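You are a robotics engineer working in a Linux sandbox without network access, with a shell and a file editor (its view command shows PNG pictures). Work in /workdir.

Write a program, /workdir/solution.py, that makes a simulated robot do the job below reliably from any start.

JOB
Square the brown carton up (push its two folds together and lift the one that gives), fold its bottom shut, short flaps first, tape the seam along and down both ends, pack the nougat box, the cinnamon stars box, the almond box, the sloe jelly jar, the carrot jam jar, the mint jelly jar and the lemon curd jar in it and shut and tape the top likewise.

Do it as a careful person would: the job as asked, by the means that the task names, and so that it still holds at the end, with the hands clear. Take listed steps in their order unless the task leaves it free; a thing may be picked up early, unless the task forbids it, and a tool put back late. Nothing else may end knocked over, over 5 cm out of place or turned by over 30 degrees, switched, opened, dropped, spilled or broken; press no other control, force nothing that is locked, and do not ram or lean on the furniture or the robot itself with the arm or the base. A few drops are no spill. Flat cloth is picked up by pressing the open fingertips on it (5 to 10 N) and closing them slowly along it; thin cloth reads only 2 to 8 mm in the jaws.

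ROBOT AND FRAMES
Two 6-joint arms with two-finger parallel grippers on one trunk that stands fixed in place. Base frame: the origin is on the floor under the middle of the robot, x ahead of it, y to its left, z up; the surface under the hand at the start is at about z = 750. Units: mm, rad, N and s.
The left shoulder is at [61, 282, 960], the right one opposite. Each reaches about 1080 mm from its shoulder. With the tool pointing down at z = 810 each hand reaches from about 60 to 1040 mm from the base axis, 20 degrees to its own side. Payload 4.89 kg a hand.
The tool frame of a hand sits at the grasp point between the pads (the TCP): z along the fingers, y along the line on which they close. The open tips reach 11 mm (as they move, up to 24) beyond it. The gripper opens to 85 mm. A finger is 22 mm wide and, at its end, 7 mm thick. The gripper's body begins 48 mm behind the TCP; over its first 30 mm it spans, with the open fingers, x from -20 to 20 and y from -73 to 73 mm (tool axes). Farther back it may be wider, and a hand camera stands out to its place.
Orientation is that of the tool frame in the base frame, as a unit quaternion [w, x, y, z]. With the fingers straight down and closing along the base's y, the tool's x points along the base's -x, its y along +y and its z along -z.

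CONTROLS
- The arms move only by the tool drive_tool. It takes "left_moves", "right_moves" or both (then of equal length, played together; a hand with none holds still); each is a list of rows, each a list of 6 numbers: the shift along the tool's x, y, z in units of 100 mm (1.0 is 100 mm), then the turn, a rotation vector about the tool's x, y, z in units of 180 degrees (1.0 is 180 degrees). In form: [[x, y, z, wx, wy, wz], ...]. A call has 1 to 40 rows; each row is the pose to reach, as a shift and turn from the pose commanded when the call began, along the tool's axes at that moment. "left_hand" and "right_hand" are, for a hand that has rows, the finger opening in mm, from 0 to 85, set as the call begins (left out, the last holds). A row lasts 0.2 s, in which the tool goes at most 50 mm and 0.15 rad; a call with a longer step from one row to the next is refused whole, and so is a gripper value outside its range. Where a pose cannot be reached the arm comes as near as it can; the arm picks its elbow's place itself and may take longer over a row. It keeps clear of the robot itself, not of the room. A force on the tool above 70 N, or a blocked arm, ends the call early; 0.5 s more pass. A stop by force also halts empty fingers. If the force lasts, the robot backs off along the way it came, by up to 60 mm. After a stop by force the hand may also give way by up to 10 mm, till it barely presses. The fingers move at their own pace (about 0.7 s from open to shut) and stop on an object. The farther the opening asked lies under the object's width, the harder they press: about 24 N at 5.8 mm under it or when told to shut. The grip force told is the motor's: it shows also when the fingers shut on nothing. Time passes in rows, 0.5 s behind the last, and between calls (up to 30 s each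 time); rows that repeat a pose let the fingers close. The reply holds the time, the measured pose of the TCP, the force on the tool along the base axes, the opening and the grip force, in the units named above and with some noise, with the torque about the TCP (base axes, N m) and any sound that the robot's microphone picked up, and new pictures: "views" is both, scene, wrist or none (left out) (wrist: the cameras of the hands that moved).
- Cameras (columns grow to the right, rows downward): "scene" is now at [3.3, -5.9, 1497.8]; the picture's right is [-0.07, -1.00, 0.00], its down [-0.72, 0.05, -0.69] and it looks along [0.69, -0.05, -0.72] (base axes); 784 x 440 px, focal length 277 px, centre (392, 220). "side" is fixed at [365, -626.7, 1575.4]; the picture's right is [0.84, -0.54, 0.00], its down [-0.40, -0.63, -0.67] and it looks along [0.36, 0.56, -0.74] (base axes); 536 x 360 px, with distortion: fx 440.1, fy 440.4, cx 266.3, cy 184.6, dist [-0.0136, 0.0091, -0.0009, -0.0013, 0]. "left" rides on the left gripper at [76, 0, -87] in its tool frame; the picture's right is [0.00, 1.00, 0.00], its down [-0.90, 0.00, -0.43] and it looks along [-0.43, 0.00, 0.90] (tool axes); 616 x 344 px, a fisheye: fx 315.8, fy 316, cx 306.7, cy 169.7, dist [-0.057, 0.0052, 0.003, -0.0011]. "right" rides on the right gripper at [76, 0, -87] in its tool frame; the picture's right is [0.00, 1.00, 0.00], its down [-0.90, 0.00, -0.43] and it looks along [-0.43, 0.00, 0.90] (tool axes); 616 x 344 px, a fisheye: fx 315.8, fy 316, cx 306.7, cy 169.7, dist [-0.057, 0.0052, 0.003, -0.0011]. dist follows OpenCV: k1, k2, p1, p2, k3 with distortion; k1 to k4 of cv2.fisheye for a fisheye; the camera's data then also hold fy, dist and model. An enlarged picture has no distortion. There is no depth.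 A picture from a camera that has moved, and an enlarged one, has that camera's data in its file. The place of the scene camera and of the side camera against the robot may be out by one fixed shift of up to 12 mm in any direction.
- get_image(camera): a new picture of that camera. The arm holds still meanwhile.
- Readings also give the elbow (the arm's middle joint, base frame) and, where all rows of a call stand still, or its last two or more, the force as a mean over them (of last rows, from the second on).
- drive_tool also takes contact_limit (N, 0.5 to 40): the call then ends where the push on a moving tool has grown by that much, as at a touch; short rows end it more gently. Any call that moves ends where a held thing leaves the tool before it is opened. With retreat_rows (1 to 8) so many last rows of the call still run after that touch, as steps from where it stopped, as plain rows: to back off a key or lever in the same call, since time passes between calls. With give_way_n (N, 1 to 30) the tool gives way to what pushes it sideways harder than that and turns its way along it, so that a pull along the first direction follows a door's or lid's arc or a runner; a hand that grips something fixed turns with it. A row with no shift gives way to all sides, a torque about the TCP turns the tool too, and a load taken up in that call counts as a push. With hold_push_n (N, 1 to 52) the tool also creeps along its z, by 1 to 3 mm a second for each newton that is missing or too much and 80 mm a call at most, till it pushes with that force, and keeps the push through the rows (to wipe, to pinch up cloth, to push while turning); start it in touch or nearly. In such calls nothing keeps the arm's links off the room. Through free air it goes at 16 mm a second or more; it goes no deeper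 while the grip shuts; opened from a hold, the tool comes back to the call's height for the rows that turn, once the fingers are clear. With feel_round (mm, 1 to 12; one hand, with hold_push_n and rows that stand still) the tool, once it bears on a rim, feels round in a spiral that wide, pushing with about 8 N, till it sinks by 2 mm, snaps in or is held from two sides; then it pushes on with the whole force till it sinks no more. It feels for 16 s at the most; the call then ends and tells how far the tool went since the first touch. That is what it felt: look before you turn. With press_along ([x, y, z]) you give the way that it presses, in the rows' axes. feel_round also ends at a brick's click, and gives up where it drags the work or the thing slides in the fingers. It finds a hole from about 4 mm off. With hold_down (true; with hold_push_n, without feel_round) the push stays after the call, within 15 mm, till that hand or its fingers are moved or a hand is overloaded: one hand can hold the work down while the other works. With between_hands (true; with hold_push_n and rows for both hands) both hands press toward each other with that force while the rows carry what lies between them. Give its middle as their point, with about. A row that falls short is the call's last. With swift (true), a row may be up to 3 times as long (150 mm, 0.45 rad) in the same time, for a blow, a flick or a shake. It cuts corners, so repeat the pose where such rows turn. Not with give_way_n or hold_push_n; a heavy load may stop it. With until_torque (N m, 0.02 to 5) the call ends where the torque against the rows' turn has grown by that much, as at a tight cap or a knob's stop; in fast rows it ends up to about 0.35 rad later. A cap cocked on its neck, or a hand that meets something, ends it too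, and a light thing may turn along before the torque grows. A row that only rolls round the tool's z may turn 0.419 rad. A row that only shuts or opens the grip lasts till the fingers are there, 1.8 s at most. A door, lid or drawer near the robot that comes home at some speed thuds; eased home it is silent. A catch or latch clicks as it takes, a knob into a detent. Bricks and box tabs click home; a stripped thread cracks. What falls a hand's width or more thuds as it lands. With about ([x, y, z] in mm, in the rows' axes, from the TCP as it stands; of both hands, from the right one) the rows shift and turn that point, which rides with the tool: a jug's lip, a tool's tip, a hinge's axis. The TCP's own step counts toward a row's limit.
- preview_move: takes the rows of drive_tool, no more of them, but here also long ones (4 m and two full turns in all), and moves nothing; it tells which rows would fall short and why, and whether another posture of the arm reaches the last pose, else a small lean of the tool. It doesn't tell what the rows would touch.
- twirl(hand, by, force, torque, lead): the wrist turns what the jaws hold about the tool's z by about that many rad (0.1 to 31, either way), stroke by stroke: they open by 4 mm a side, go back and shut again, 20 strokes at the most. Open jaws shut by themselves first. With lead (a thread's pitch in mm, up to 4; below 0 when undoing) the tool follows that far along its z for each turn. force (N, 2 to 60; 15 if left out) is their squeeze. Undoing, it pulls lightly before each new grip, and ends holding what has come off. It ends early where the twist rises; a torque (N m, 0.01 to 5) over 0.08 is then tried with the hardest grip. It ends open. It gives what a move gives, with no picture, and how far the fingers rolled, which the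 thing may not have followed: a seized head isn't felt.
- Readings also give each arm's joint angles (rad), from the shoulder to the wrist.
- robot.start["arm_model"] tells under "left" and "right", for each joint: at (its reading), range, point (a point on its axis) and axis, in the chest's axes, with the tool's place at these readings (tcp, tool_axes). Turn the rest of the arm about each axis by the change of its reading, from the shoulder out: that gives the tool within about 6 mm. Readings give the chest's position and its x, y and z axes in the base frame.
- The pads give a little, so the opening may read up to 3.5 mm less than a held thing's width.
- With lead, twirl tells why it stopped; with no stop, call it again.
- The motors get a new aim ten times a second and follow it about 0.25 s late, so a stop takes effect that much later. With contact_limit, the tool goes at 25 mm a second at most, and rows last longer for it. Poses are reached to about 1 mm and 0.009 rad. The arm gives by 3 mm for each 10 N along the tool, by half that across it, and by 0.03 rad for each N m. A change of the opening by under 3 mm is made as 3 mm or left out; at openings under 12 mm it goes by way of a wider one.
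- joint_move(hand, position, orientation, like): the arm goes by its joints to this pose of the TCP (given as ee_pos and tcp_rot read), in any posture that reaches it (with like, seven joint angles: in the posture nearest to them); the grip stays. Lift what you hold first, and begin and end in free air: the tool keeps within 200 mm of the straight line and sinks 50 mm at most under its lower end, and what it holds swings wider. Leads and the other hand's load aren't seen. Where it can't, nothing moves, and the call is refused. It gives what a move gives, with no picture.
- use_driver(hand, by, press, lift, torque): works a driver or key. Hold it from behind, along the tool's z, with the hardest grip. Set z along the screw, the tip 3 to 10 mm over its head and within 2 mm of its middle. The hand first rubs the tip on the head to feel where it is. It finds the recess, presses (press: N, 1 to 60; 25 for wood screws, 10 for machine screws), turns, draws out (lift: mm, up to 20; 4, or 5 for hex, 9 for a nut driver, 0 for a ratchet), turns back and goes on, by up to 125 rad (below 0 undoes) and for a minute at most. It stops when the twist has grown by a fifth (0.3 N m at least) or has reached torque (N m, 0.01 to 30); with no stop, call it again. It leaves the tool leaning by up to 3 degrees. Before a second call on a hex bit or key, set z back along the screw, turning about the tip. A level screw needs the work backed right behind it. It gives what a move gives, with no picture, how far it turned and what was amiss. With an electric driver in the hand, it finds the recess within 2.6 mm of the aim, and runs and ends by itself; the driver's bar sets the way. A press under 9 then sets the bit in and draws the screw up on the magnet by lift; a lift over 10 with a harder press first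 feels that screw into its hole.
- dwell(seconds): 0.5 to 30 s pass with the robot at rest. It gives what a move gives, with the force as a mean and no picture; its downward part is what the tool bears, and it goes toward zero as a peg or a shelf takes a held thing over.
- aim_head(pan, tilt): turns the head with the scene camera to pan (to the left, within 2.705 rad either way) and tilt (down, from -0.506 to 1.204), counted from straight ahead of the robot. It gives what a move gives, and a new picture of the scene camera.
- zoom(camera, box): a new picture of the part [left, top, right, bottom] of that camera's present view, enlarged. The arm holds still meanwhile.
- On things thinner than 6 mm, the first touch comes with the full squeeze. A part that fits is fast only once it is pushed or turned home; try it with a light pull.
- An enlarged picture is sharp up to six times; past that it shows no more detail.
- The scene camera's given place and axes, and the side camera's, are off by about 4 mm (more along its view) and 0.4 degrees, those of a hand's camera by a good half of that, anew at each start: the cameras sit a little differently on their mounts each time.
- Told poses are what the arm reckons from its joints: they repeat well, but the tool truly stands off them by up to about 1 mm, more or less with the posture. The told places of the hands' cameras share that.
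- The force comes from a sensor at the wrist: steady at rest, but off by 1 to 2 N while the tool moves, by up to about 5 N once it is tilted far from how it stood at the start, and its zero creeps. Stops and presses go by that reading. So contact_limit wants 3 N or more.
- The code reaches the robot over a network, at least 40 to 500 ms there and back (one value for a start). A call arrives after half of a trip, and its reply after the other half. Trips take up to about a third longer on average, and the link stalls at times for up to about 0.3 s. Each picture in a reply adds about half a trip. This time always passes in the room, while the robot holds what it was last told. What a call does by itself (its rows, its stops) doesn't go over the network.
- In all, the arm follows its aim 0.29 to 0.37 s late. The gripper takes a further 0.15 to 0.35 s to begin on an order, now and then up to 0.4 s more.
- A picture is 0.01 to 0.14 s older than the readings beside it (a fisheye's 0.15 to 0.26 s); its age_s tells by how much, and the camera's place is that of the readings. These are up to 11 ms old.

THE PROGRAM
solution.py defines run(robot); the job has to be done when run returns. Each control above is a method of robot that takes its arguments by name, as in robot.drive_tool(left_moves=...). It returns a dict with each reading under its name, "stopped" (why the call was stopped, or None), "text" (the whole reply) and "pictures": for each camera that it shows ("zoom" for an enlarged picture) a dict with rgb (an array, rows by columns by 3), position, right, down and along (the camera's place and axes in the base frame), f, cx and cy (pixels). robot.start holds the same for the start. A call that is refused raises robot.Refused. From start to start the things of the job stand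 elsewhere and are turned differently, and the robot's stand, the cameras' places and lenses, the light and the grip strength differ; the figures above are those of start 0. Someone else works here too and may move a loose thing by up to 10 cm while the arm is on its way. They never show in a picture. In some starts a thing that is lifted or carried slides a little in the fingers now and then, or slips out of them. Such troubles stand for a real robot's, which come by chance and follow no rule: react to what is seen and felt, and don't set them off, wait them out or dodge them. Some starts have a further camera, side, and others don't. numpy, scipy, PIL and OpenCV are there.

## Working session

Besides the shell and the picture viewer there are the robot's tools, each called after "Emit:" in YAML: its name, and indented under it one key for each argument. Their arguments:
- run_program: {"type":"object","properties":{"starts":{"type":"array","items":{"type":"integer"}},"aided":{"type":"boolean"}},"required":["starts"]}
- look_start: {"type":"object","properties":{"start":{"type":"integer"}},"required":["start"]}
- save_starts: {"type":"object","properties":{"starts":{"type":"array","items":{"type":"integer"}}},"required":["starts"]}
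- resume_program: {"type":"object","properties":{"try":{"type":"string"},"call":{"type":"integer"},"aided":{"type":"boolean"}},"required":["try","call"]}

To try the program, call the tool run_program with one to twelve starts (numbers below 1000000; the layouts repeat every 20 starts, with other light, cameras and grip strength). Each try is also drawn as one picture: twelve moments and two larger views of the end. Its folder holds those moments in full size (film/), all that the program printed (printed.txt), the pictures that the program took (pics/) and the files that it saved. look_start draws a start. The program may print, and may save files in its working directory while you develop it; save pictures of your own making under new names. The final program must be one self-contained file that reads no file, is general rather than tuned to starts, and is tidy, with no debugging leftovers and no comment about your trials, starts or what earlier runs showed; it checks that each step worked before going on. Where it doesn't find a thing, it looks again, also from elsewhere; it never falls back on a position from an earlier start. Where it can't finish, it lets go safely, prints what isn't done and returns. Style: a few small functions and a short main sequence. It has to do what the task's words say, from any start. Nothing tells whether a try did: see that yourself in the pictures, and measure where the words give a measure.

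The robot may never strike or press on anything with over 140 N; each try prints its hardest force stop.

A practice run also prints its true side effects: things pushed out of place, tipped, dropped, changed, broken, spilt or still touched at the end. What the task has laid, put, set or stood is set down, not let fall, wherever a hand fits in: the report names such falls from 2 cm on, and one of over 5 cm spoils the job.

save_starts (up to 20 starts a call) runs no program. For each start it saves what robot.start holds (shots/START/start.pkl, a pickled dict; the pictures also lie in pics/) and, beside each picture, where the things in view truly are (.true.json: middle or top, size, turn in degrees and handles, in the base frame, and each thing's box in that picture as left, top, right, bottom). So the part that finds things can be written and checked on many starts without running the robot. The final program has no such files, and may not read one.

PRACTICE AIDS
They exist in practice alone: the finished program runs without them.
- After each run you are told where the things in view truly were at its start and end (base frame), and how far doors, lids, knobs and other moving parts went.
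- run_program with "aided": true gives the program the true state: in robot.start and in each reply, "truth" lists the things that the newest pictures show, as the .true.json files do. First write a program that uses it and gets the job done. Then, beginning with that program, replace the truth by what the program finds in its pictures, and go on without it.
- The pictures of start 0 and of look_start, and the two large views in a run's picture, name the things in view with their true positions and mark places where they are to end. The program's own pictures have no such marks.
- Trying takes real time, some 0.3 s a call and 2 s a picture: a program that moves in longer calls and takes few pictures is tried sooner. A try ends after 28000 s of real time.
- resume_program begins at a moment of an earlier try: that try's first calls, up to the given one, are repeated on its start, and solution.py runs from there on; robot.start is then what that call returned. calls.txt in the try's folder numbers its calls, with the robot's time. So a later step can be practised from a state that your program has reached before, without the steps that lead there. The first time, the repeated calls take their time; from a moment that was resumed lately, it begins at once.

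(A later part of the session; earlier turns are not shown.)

```bash
cd /workdir; cat n/lib.py; cat n/open.py
```

```text
"""Two arms set a flat carton up, tape its bottom, pack it, and shut and tape its top."""
import re
from contextlib import suppress
from functools import partial
from itertools import chain

import cv2
import numpy as np
from scipy.optimize import linear_sum_assignment
from scipy.spatial.transform import Rotation

HANDS = ('left', 'right')
SIDE = {'left': 1, 'right': -1}
BOARD = 762
BOXES = ('nougat box', 'cinnamon stars box', 'almond box')
JARS = ('sloe jelly jar', 'carrot jam jar', 'mint jelly jar', 'lemon curd jar')
GUN = 'tape gun'


class Failed(Exception):
    """A step did not work."""


def require(condition, trouble):
    if not condition:
        raise Failed(trouble)


# ---------------------------------------------------------------- poses (4 x 4, mm and degrees)

inv, norm = np.linalg.inv, np.linalg.norm


def shift(x=0.0, y=0.0, z=0.0):
    pose = np.eye(4)
    pose[:3, 3] = x, y, z
    return pose


def turn(axis, degrees):
    pose = np.eye(4)
    pose[:3, :3] = Rotation.from_euler(axis, degrees, degrees=True).as_matrix()
    return pose


def sin(degrees):
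    return np.sin(np.radians(degrees))


def cos(degrees):
    return np.cos(np.radians(degrees))


def yaw_of(pose):
    return np.degrees(np.arctan2(pose[1, 0], pose[0, 0]))


def apart(a, b):
    return norm((a - b)[:3, 3])


def rotvec(a, b):
    return Rotation.from_matrix(a[:3, :3].T @ b[:3, :3]).as_rotvec()


def blend(a, b, part):
    pose = a.copy()
    pose[:3, 3] += part * (b - a)[:3, 3]
    pose[:3, :3] = a[:3, :3] @ Rotation.from_rotvec(part * rotvec(a, b)).as_matrix()
    return pose


def tip(opening=0):
    """From the fingertips back to the TCP."""
    return shift(z=13 * (opening / 85) ** 2 - 24)


DOWN = turn('y', 180)
PARKED = {hand: shift(540, 20 + 340 * side, 1130) @ turn('z', -60 * side) @ DOWN for hand, side in SIDE.items()}


def unwound(start, end):
    """The way from one downward pose to another on which the wrist does not wind up."""
    a, b = (yaw_of(pose @ DOWN) for pose in (start, end))
    return [shift(*(start + end)[:3, 3] / 2) @ turn('z', (a + b) / 2) @ DOWN] * int(abs(a - b) > 150) + [end]


# ---------------------------------------------------------------- the two arms

class Arms:
    def __init__(self, robot):
        self.robot, self.reply = robot, robot.start
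        self.aim = {hand: self.pose(hand) for hand in HANDS}
        self.carrying = set()
        self.heard = ''

    def pose(self, hand):
        pose = shift(*self.reply[hand + '_ee_pos'])
        pose[:3, :3] = Rotation.from_quat(np.roll(self.reply[hand + '_tcp_rot'], -1)).as_matrix()
        return pose

    def force(self, hand):
        return np.array(self.reply[hand + '_ft_force'])

    def width(self, hand):
        return self.reply[hand + '_gripper_width']

    def moved(self, hand, x=0.0, y=0.0, z=0.0):
        return shift(x, y, z) @ self.aim[hand]

    def move(self, left=None, right=None, grip=None, step=48, **options):
        """Take the hands through their poses side by side; true if a touch ended the move."""
        goals = {hand: np.reshape(poses, (-1, 4, 4)) for hand, poses in zip(HANDS, (left, right)) if poses is not None}
        rows = {hand: [self.aim[hand]] for hand in goals}
        for k in range(max(map(len, goals.values()))):
            legs = {hand: (rows[hand][-1], poses[min(k, len(poses) - 1)]) for hand, poses in goals.items()}
            count = int(max(max(apart(a, b) / step, norm(rotvec(a, b)) / 0.145) for a, b in legs.values())) + 1
            for hand, (a, b) in legs.items():
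                rows[hand] += [blend(a, b, (i + 1) / count) for i in range(count)]
        options.update({hand + '_hand': float(opening) for hand, opening in (grip or {}).items()})
        return any(self.drive({hand: poses[first:first + 40] for hand, poses in rows.items()}, options)
                   for first in range(1, len(rows[hand]), 40))

    def drive(self, rows, options):
        moves = {hand + '_moves': [[*map(float, (inv(self.aim[hand]) @ pose)[:3, 3] / 100),
                                    *map(float, rotvec(self.aim[hand], pose) / np.pi)] for pose in poses]
                 for hand, poses in rows.items()}
        self.reply = self.robot.drive_tool(**moves, **options)
        text, stopped = self.reply['text'], self.reply['stopped'] or ''
        self.heard += ' '.join(re.findall('heard: .*', text))
        touched = 'as much as was asked' in stopped
        for hand, poses in rows.items():
            short = f'{hand} hand out of reach' in text and apart(self.pose(hand), poses[-1]) > 3
            self.aim[hand] = self.pose(hand) if short or stopped and not touched else poses[-1].copy()
            if touched:
                self.aim[hand][:3, 3] = self.pose(hand)[:3, 3]
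        parted = re.search(r'row (\d+) \((\w+) hand\): the held thing left', stopped)
        if parted and parted[2] not in self.carrying:      # fingertips that only pressed on something came off it
            return self.move(**{hand: poses[int(parted[1]) - 1:] for hand, poses in rows.items()}, **options)
        if parted:
            self.carrying.remove(parted[2])
        require(touched or not stopped, stopped)
        require(all(float(mm) < 15 for mm in re.findall(r'short by ([\d.]+) mm', text)), 'a pose was out of reach')
        return touched

    def grip(self, **openings):
        self.move(**{hand: [self.aim[hand]] * 3 for hand in openings}, grip=openings)

    def settle(self, *hands):
        """Let hands that are in free air come to rest, and go on from where they truly are."""
        self.reply = self.robot.dwell(seconds=0.5)
        for hand in hands:
            self.aim[hand] = shift(*(self.pose(hand) - self.aim[hand])[:3, 3]) @ self.aim[hand]

    def park(self, *hands):
        """Go straight up clear of the work, then aside, out of the scene camera's view."""
        ways = {hand: [self.moved(hand, z=max(0, 1020 - self.aim[hand][2, 3])), *unwound(self.aim[hand], PARKED[hand])]
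                for hand in hands if apart(self.aim[hand], PARKED[hand]) > 5}
        if ways:
            self.move(**ways)

    def close_in(self, hand, grasp, back):
        """Go the last mm to a grasp by feel, in case something is in the way."""
        self.move(**{hand: [grasp @ shift(z=-back), grasp]}, contact_limit=6)
        require(apart(self.pose(hand), grasp) < 4, 'the fingers met something on their way')

    def press_down(self, hand, newtons):
        """Go down till the hand bears on the work with about that force."""
        for _ in range(4):
            missing = newtons - self.force(hand)[2]
            if abs(missing) < 0.2 * newtons:
                return
            self.move(**{hand: [self.moved(hand, z=-np.clip(0.35 * missing, -5, 5))] * 2})
        require(self.force(hand)[2] > newtons / 2, 'the hand found nothing to press on')


# ---------------------------------------------------------------- squaring up

def work_spot(eyes):
    """Where the carton is to stand: where it lay, and well within the reach of both hands."""
    return shift(max(eyes.home[0, 3] - 50, 530), max(eyes.home[1, 3] - 20, 0), BOARD)


def square_up(arms, eyes):
    """Push the two folds together and lift the right one, till the walls have been at right angles."""
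    def left_crease(angle):
        return 145 * cos(min(angle, 55))

    def lifter(angle, squeeze, crease):
        lean = np.interp(angle, [8, 25, 50, 90, 115], [0, 15, 25, 38, 45])
        y = crease - 145 * cos(angle) - 2 * sin(angle) + squeeze
        z = 4 + 145 * sin(angle) + (2 if angle > 60 else 0)
        return fold @ shift(0, y, z) @ turn('x', -lean) @ turn('z', 90) @ DOWN @ shift(11, 0, -14)

    def stop(angle, squeeze):
        lean = np.interp(angle, [14, 40, 55, 90], [-20, 0, 0, 25])
        z = 0.69 * max(lean, 0) - 2
        y = left_crease(angle) + 210 + (4 * sin(angle) if angle < 70 else (4 - z * cos(angle)) / sin(angle))
        return fold @ shift(0, y - squeeze, 4 + z) @ turn('x', -lean) @ turn('z', -90) @ DOWN @ shift(11, 0, -24)

    def both(squeeze, up=0):
        return shift(z=up) @ stop(2, squeeze), fold @ shift(0, squeeze - 11, 26 + up) @ turn('z', 90) @ DOWN

    for _ in range(3):
        fold = eyes.carton @ shift(-20, -177.5)
        arms.move(*both(-4, 110), grip={'left': 0, 'right': 0})
        if not eyes.find_carton(FLAT, TUBE):
            return
        expected, fold = fold, eyes.carton @ shift(-20, -177.5)
        if apart(fold, expected) < 8:
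            break
    arms.move(*zip(*(both(-4, up) for up in (55, 25, 8, 2, 0)), *(both(squeeze) for squeeze in (0, 4, 8, 11, 11))))
    angles = [3.7, 4.3, 5, 6, 7, 8, 10, 12, 14, 17, 21, 25, 30, *np.linspace(36, 92, 11), 92]
    squeezes = np.interp(angles, [0, 6, 14, 30], [11, 10, 5, 0])
    arms.move([stop(a, s) for a, s in zip(angles, squeezes)], [lifter(a, s, left_crease(a)) for a, s in zip(angles, squeezes)])
    arms.move(right=[lifter(a, -2 * i, left_crease(92)) for i, a in enumerate(range(85, 30, -7))])
    arms.move(arms.moved('left', -20, 30, 90), arms.moved('right', -20, -20, 80))
    eyes.carton = eyes.carton @ shift(y=-40)
    require(eyes.find_carton(TUBE, FLAT) and eyes.angle > 20, 'the carton did not open')


def stand_up(arms, eyes):
    """Take the lying tube by its short bottom flaps, crease it square and stand it bottom up."""
    def pinch(hand, frame, angle, back=0, rise=0):
        side, along = SIDE[hand], {'left': 2, 'right': -14}[hand] + rise
        return (frame @ shift(-103 - back, 105 * side) @ turn('x', 90 - angle) @ shift(0, 2 * side, along)
                @ turn('y', 0.55 * back - 45) @ DOWN)

    def both(steps):
        return [[pinch(hand, *step) for step in steps] for hand in HANDS]

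    if not eyes.find_carton(TUBE, STANDING):
        return
    angle, spot = eyes.angle, work_spot(eyes)
    tube = eyes.carton @ shift(z=4 + 72.5 * sin(angle))
    left, right = both([(tube, angle, *way) for way in ((42, 25), (40, 10), (40, 10), (26, 6), (12, 2), (0, 0))])
    arms.move([shift(left[-1][0, 3] - 60, left[-1][1, 3] + 70, 930) @ turn('z', -45) @ turn('y', -30) @ DOWN] + left,
              [shift(right[-1][0, 3] - 55, right[-1][1, 3] - 50, 930) @ turn('y', -25) @ turn('z', 45) @ DOWN] + right,
              grip={'left': 38, 'right': 38})
    arms.grip(left=0, right=0)
    require(all(1.5 < arms.width(hand) < 8 for hand in HANDS), 'the fingers missed a flap')
    arms.carrying = set(HANDS)
    place = shift(-30, 0, 121) @ spot
    above = shift(z=28) @ place
    steps = [(blend(tube, above, min(1, k / 8)) @ turn('y', 7.5 * max(0, k - 2)), angle + (90 - angle) * k / 14) for k in range(1, 15)]
    steps += [(above @ turn('z', (90 - a) / 2) @ turn('y', 90), a) for a in [135] * 7 + [90]]
    arms.move(*both(steps + [(shift(z=z) @ place @ turn('y', 90), 90) for z in (18, 12)]))
    arms.move(*both([(shift(z=z) @ place @ turn('y', 90), 90) for z in (8, 4, 0, -3)]), contact_limit=4)
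    arms.carrying = set()
    arms.grip(right=44)
    held = inv(place) @ arms.aim['left']
    swing = [blend(place, shift(z=121) @ spot, min(1, k / 6)) @ turn('z', 90 * k / 11) @ held for k in range(12)]
    clear, wait = arms.moved('right', -20, -40, 90), spot @ shift(60, -190, 308) @ turn('x', 20) @ turn('z', 90) @ DOWN
    arms.move(swing, [blend(clear, wait, k / 11) for k in range(12)])
    arms.grip(left=50)
    arms.move([arms.moved('left', 0, 20, 60), arms.moved('left', -20, 110, 80)])
    eyes.carton = spot
    require(eyes.find_carton(STANDING, TUBE) and abs(eyes.angle - 90) < 15, 'the carton does not stand square')
```

```bash
cd /workdir; cat old/open.py; cat n/main.py; cat n/spy.py; cat mk.sh; ls runs | tail -40
```

```text
# ---------------------------------------------------------------- squaring up

def square_up(arms, flat):
    """Push the two folds together and lift the right one. flat: the right fold's middle on the board."""
    def left_crease(angle):
        return 145 * cos(min(angle, 55))

    def lifter(angle, squeeze, crease):
        lean = np.interp(angle, [8, 25, 50, 90, 115], [0, 15, 25, 38, 45])
        y = crease - 145 * cos(angle) - 2 * sin(angle) + squeeze
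        z = 4 + 145 * sin(angle) + (2 if angle > 60 else 0)
        return flat @ shift(-20, y, z) @ turn('x', -lean) @ turn('z', 90) @ DOWN @ shift(11, 0, -14)

    def stop(angle, squeeze):
        lean = np.interp(angle, [55, 90], [0, 25])
        z = 22 * sin(lean) - 2
        y = left_crease(angle) + 210 + (4 * sin(angle) if angle < 70 else (4 - z * cos(angle)) / sin(angle))
        return flat @ shift(-20, y - squeeze, 4 + z) @ turn('x', -lean) @ turn('z', -90) @ DOWN @ shift(11, 0, -24)

    def at_fold(squeeze):
        return flat @ shift(-20, squeeze - 11, 26) @ turn('z', 90) @ DOWN

    arms.move(shift(z=120) @ stop(2, -4), shift(z=120) @ at_fold(-4), grip={'left': 0, 'right': 0})
    keep(arms, 'hover', 'left'); keep(arms, 'hover', 'right'); keep(arms, 'hover', 'scene', flat[:3, 3] + V(0, 178, 0))
    heights = (55, 25, 8, 2, 0)
    arms.move([shift(z=z) @ stop(2, -4) for z in heights] + [stop(2, s) for s in (0, 4, 8, 11, 11)],
              [shift(z=z) @ at_fold(-4) for z in heights] + [at_fold(s) for s in (0, 4, 8, 11, 11)])
    show(arms, 'pressed')
    angles = [3.7, 4.3, 5, 6, 7, 8, 10, 12, 14, 17, 21, 25, 30, *np.linspace(36, 92, 11), 92]
    squeezes = np.interp(angles, [0, 6, 14, 30], [11, 10, 5, 0])
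    arms.move([stop(a, s) for a, s in zip(angles, squeezes)],
              [lifter(a, s, left_crease(a)) for a, s in zip(angles, squeezes)])
    arms.move(right=[lifter(a, -2 * i, left_crease(92)) for i, a in enumerate(range(85, 30, -7))])
    arms.move(arms.moved('left', -20, 30, 90), arms.moved('right', -20, -20, 80))


def stand_up(arms, tube, angle, spot):
    """Take the lying tube by its short bottom flaps, crease it square and stand it bottom up on spot."""
    def pinch(hand, frame, angle, back=0, rise=0):
        side = SIDE[hand]
        along = {'left': 2, 'right': -14}[hand] + rise
        return (frame @ shift(-103 - back, 105 * side) @ turn('x', 90 - angle) @ shift(0, 2 * side, along)
                @ turn('y', 0.3 * back - 45) @ DOWN)

    def both(steps):
        return [[pinch(hand, frame, angle) for frame, angle in steps] for hand in HANDS]

    def approach(hand, start):
        return [start] + [pinch(hand, tube, angle, back, rise) for back, rise in
                          ((42, 25), (40, 10), (40, 10), (26, 6), (12, 2), (0, 0))]

    left, right = (pinch(hand, tube, angle) for hand in HANDS)
    arms.move(approach('left', shift(left[0, 3] - 60, left[1, 3] + 70, 930) @ turn('z', -45) @ turn('y', -30) @ DOWN),
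              approach('right', shift(right[0, 3] - 55, right[1, 3] - 50, 930) @ turn('y', -25) @ turn('z', 45) @ DOWN),
              grip={'left': 38, 'right': 38})
    arms.move([left] * 3, [right] * 3, grip={'left': 0, 'right': 0})
    show(arms, 'pinched')
    place = shift(spot[0, 3] - 30, spot[1, 3], 883)
    above = shift(z=28) @ place
    steps = [(blend(tube, above, min(1, k / 8)) @ turn('y', 7.5 * max(0, k - 2)), angle + (90 - angle) * k / 14)
             for k in range(1, 15)]
    steps += [(above @ turn('z', (90 - a) / 2) @ turn('y', 90), a) for a in [135] * 7 + [90]]
    steps += [(shift(z=z) @ place @ turn('y', 90), 90) for z in (18, 12)]
    arms.move(*both(steps))
    arms.move(*both([(shift(z=z) @ place @ turn('y', 90), 90) for z in (8, 4, 0, -3)]), contact_limit=4)
    st(arms, 'down')
    arms.move(right=[arms.aim['right']] * 2, grip={'right': 44})
    held = inv(place) @ arms.aim['left']
    swing = [blend(place, shift(*spot[:2, 3], 883), min(1, k / 6)) @ turn('z', 90 * k / 11) @ held for k in range(1, 12)]
    clear = arms.moved('right', -20, -40, 90)
    wait = shift(spot[0, 3] + 60, spot[1, 3] - 190, 1070) @ turn('x', 20) @ turn('z', 90) @ DOWN
    arms.move([arms.aim['left']] + swing, [clear] + [blend(clear, wait, k / 11) for k in range(1, 12)])
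    arms.move([arms.aim['left']] * 2, grip={'left': 50})
    arms.move([arms.moved('left', 0, 20, 60), arms.moved('left', -20, 110, 80)])


# ---------------------------------------------------------------- the job

def let_go(arms):
    """Set down what the hands carry, open them and take them out of the way."""
    carrying, arms.carrying = arms.carrying, set()
    if carrying:
        arms.move(**{hand: arms.moved(hand, z=BOARD + 30 - arms.aim[hand][2, 3]) for hand in carrying}, contact_limit=5)
    arms.grip(**{hand: min(85, arms.width(hand) + 10) for hand in HANDS})
    with suppress(Failed):
        arms.move(*(arms.aim[hand] @ shift(z=-30) for hand in HANDS))
    arms.park(*HANDS)


def park(arms, eyes):
    arms.park(*HANDS)


STEPS = (('set the cameras', calibrate), ('find the things', survey),
         ('square the carton up', square_up), ('stand it bottom up', stand_up),
         ('fold the bottom shut', fold_shut), ('tape the bottom', tape_shut),
         ('turn the carton over', turn_over), ('open the top', spread_long_flaps),
         *((f'pack the {name}', partial(pack, name=name)) for name in (*BOXES, *JARS)), ('clear the carton', park),
         ('fold the top shut', fold_shut), ('tape the top', tape_shut), ('take the hands away', park))


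def worked(step, arms, eyes):
    """Try a step up to three times, with the hands freed after each failure."""
    for _ in range(3):
        try:
            step(arms, eyes)
            return True
        except (Failed, arms.robot.Refused) as trouble:
            print('Trouble:', trouble)
            with suppress(Failed, arms.robot.Refused):
                let_go(arms)
    return False


def run(robot):
    arms = Arms(robot)
    eyes = Eyes(arms)
    for done, (_, step) in enumerate(STEPS):
        if not worked(step, arms, eyes):
            print('Not done:', '; '.join(task for task, _ in STEPS[done:]))
            return
    print('The carton is packed and taped.')


# ---- dev only
import sys, time, pickle
KN = {}; LAST = {}
def V(*a): return np.array(a, float)
def r1(a): return ' '.join('%.1f' % x for x in np.ravel(a))
class Spy:
    def __init__(s, robot): s.r, s.start, s.Refused, s.n, s.t = robot, robot.start, robot.Refused, 0, 0; s.P = {}; s.note(robot.start)
    def note(s, reply):
        T = reply.get('truth') or []
        for t in T['things'] if isinstance(T, dict) else T:
            n = t['name']; KN[n] = t
            if n.endswith(('jar', 'box', 'gun')):
                o = LAST.setdefault(n, t)
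                if norm(V(*o['centre']) - t['centre']) > 2.5 or abs(o['tilt'] - t['tilt']) > 2:
                    print(f"   #{s.n} ~ {n} {o['centre']} -> {t['centre']} yaw {t['yaw']} tilt {t['tilt']}"); LAST[n] = t
    def __getattr__(s, name):
        def f(**k):
            l = getattr(s.r, name)(**k); s.n += 1; s.t = l.get('time', s.t)
            if name == 'drive_tool':
                odd = [x[:200] for x in l['text'].split('\n') if not x.startswith(('left_', 'right_', 'time', 'chest', 'head', 'left joints', 'right joints'))]
                print(f'  #{s.n} t{s.t:.0f}', *[f"{h[0].upper()}{len(k[h + '_moves'])} [{r1(l[h + '_ee_pos'])}] F[{r1(l[h + '_ft_force'])}] w{l[h + '_gripper_width']} g{l[h + '_grasp_force']}" for h in HANDS if h + '_moves' in k], odd or '')
            s.note(l); s.P.update({h: (l[h + '_ee_pos'], l[h + '_tcp_rot'], l[h + '_gripper_width']) for h in HANDS if h + '_ee_pos' in l})
            for cam, pic in (l.get('pictures') or {}).items():
                pickle.dump(dict(tag=STEP[0], cam=cam, pic=pic, known=dict(KN), n=s.n, offset=STEP[1] and dict(STEP[1].offset, scene=STEP[1].correction), hand={h: s.P.get(h) for h in HANDS}), open('k%03d.pkl' % s.n, 'wb'))
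            return l
        return f
STEP = ['', None]
def true_carton(state):
    K = KN
    if state[0] == 'lying':
        a = K.get('brown carton left wall', K.get('brown carton right wall'))['now']; t = K['brown carton inside']; yaw = t['yaw'] + 90
        c = shift(*t['top']) @ turn('z', yaw) @ shift(42, -72.5 * cos(a)); return V(c[0, 3], c[1, 3], yaw, a)
    t = K['brown carton']; psi = (t['yaw'] + 90) % 180 - 90
    a = 90 if state[0] == 'upright' else 180 - K['brown carton back wall']['now']
    c = shift(*t['centre']) @ turn('z', psi) @ shift(72.5 * cos(a), 72.5 * sin(a) + 2); return V(c[0, 3], c[1, 3], psi, a)
_fc, _fit_carton, _fit_top, _fit, _worked, _run, _taped = Eyes.find_carton, fit_carton, fit_top, fit, worked, run, taped
SC = []
def fit(*a):
    r = _fit(*a); SC.append(r[1]); return r
def fit_carton(*a):
    r = _fit_carton(*a); QS.append('%.0f' % (100 * r[1])); return r
QS = []
def find_carton(s, *states):
    QS.clear()
    try: r = _fc(s, *states)
    except Failed: print('   carton NOT FOUND', QS); raise
    mine = V(*s.carton[:2, 3], yaw_of(s.carton), s.angle)
    try: err = r1(mine - true_carton(s.state))
    except Exception: err = '-'
    flaps = ' '.join(f"{''.join(w[0] for w in n.replace('back', 'K').split()[2:4])}{t['now']:.0f}" for n, t in KN.items() if 'flap' in n and abs(t['now']) > 3)
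    print(f'   carton {r} {s.state[0]} {s.state[2]} [{r1(mine)}] err [{err}] q{"/".join(QS)} | {flaps}')
    return r
Eyes.find_carton = find_carton
def fit_top(view, name, *a):
    r = _fit_top(view, name, *a); err = ''
    C = [t for n, t in KN.items() if n.endswith(name[-3:]) and (name in JARS or name in n)]
    if r is not None and C:
        t = min(C, key=lambda t: norm(r[:2, 3] - t['centre'][:2])); P = shift(*t['centre']) @ turn('z', t['yaw'])
        err = r1(r[:2, 3] - (P @ shift(38.4, 9.1) if name == GUN else P)[:2, 3]) + ('' if name in JARS else ' y%.1f' % ((yaw_of(r) - t['yaw'] + 90) % 180 - 90)) + (' ' + t['name'][:5] if name in JARS else '')
    print(f"   top {name[:6]} {'wrist' if 'model' in view.camera else 'scene'} q{100 * SC[-1]:.0f}", None if r is None else f'[{r1(r[:3, 3])}] err [{err}]')
    return r
def taped(view, top):
    r = _taped(view, top); print('   taped', r); return r
def worked(step, arms, eyes):
    STEP[:] = [n for n, s in STEPS if s is step][0], eyes
    print(f'== {STEP[0]} #{arms.robot.n} t{arms.robot.t:.0f} w{time.time() - T0:.0f}')
    r = _worked(step, arms, eyes)
    if step is calibrate: print('   offsets', *[f'{k} [{r1(v)}]' for k, v in eyes.offset.items()], r1(eyes.correction[:3, 3]), 'yaw %.2f' % yaw_of(eyes.correction))
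    return r
def run(robot):
    global T0
    T0 = time.time(); sys.stdout = open('log.txt', 'w', buffering=1)
    _run(Spy(robot)); print(f'END w{time.time() - T0:.0f}')

_pack, _bear_on, _put_gun_back, _hold_seam, _grip = pack, bear_on, put_gun_back, hold_seam, Arms.grip
def gun_shot(arms, tag):
    old = STEP[0]; STEP[0] = 'held ' + tag; arms.robot.get_image(camera='right'); STEP[0] = old
    t = KN.get('red tape gun'); print('   gun', tag, t['centre'], t['yaw'], t['tilt'], r1(arms.pose('right')[:3, 3]))
def grip(s, **k):
    _grip(s, **k)
    if k == {'right': 0} and STEP[0].startswith('tape'): gun_shot(s, 'grip')
Arms.grip = grip
def hold_seam(arms, top): gun_shot(arms, 'lift'); _hold_seam(arms, top)
def bear_on(arms, pose, normal, depth, give):
    if give == 1.5: gun_shot(arms, 'far')
    return _bear_on(arms, pose, normal, depth, give)
def put_gun_back(arms, eyes): gun_shot(arms, 'end'); _put_gun_back(arms, eyes)
def pack(arms, eyes, name):
    _pack(arms, eyes, name)
    hand = min(HANDS, key=lambda h: apart(arms.aim[h], eyes.carton)); refit_top(eyes.hand(hand), name, eyes.things[name])
    print('   meant', r1(eyes.things[name][:3, 3]), KN[name]['centre'], KN[name]['tilt'])
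STEPS = tuple((n, partial(pack, name=n[9:]) if n.startswith('pack') else s) for n, s in STEPS)
#!/bin/bash
cd /workdir; cat "${@/#/n/}" > solution.py; python3 -m py_compile solution.py
030_start14
031_start14
032_start20
032_start21
032_start22
032_start23
032_start24
032_start25
032_start28
032_start31
032_start35
032_start36
032_start37
032_start38
033_start25
034_start40
035_start40
035_start41
035_start43
035_start45
035_start46
035_start47
035_start49
035_start50
035_start52
035_start53
035_start55
035_start57
036_start40
036_start41
036_start49
036_start56
036_start58
036_start62
036_start63
036_start65
036_start71
036_start75
036_start77
036_start79
```

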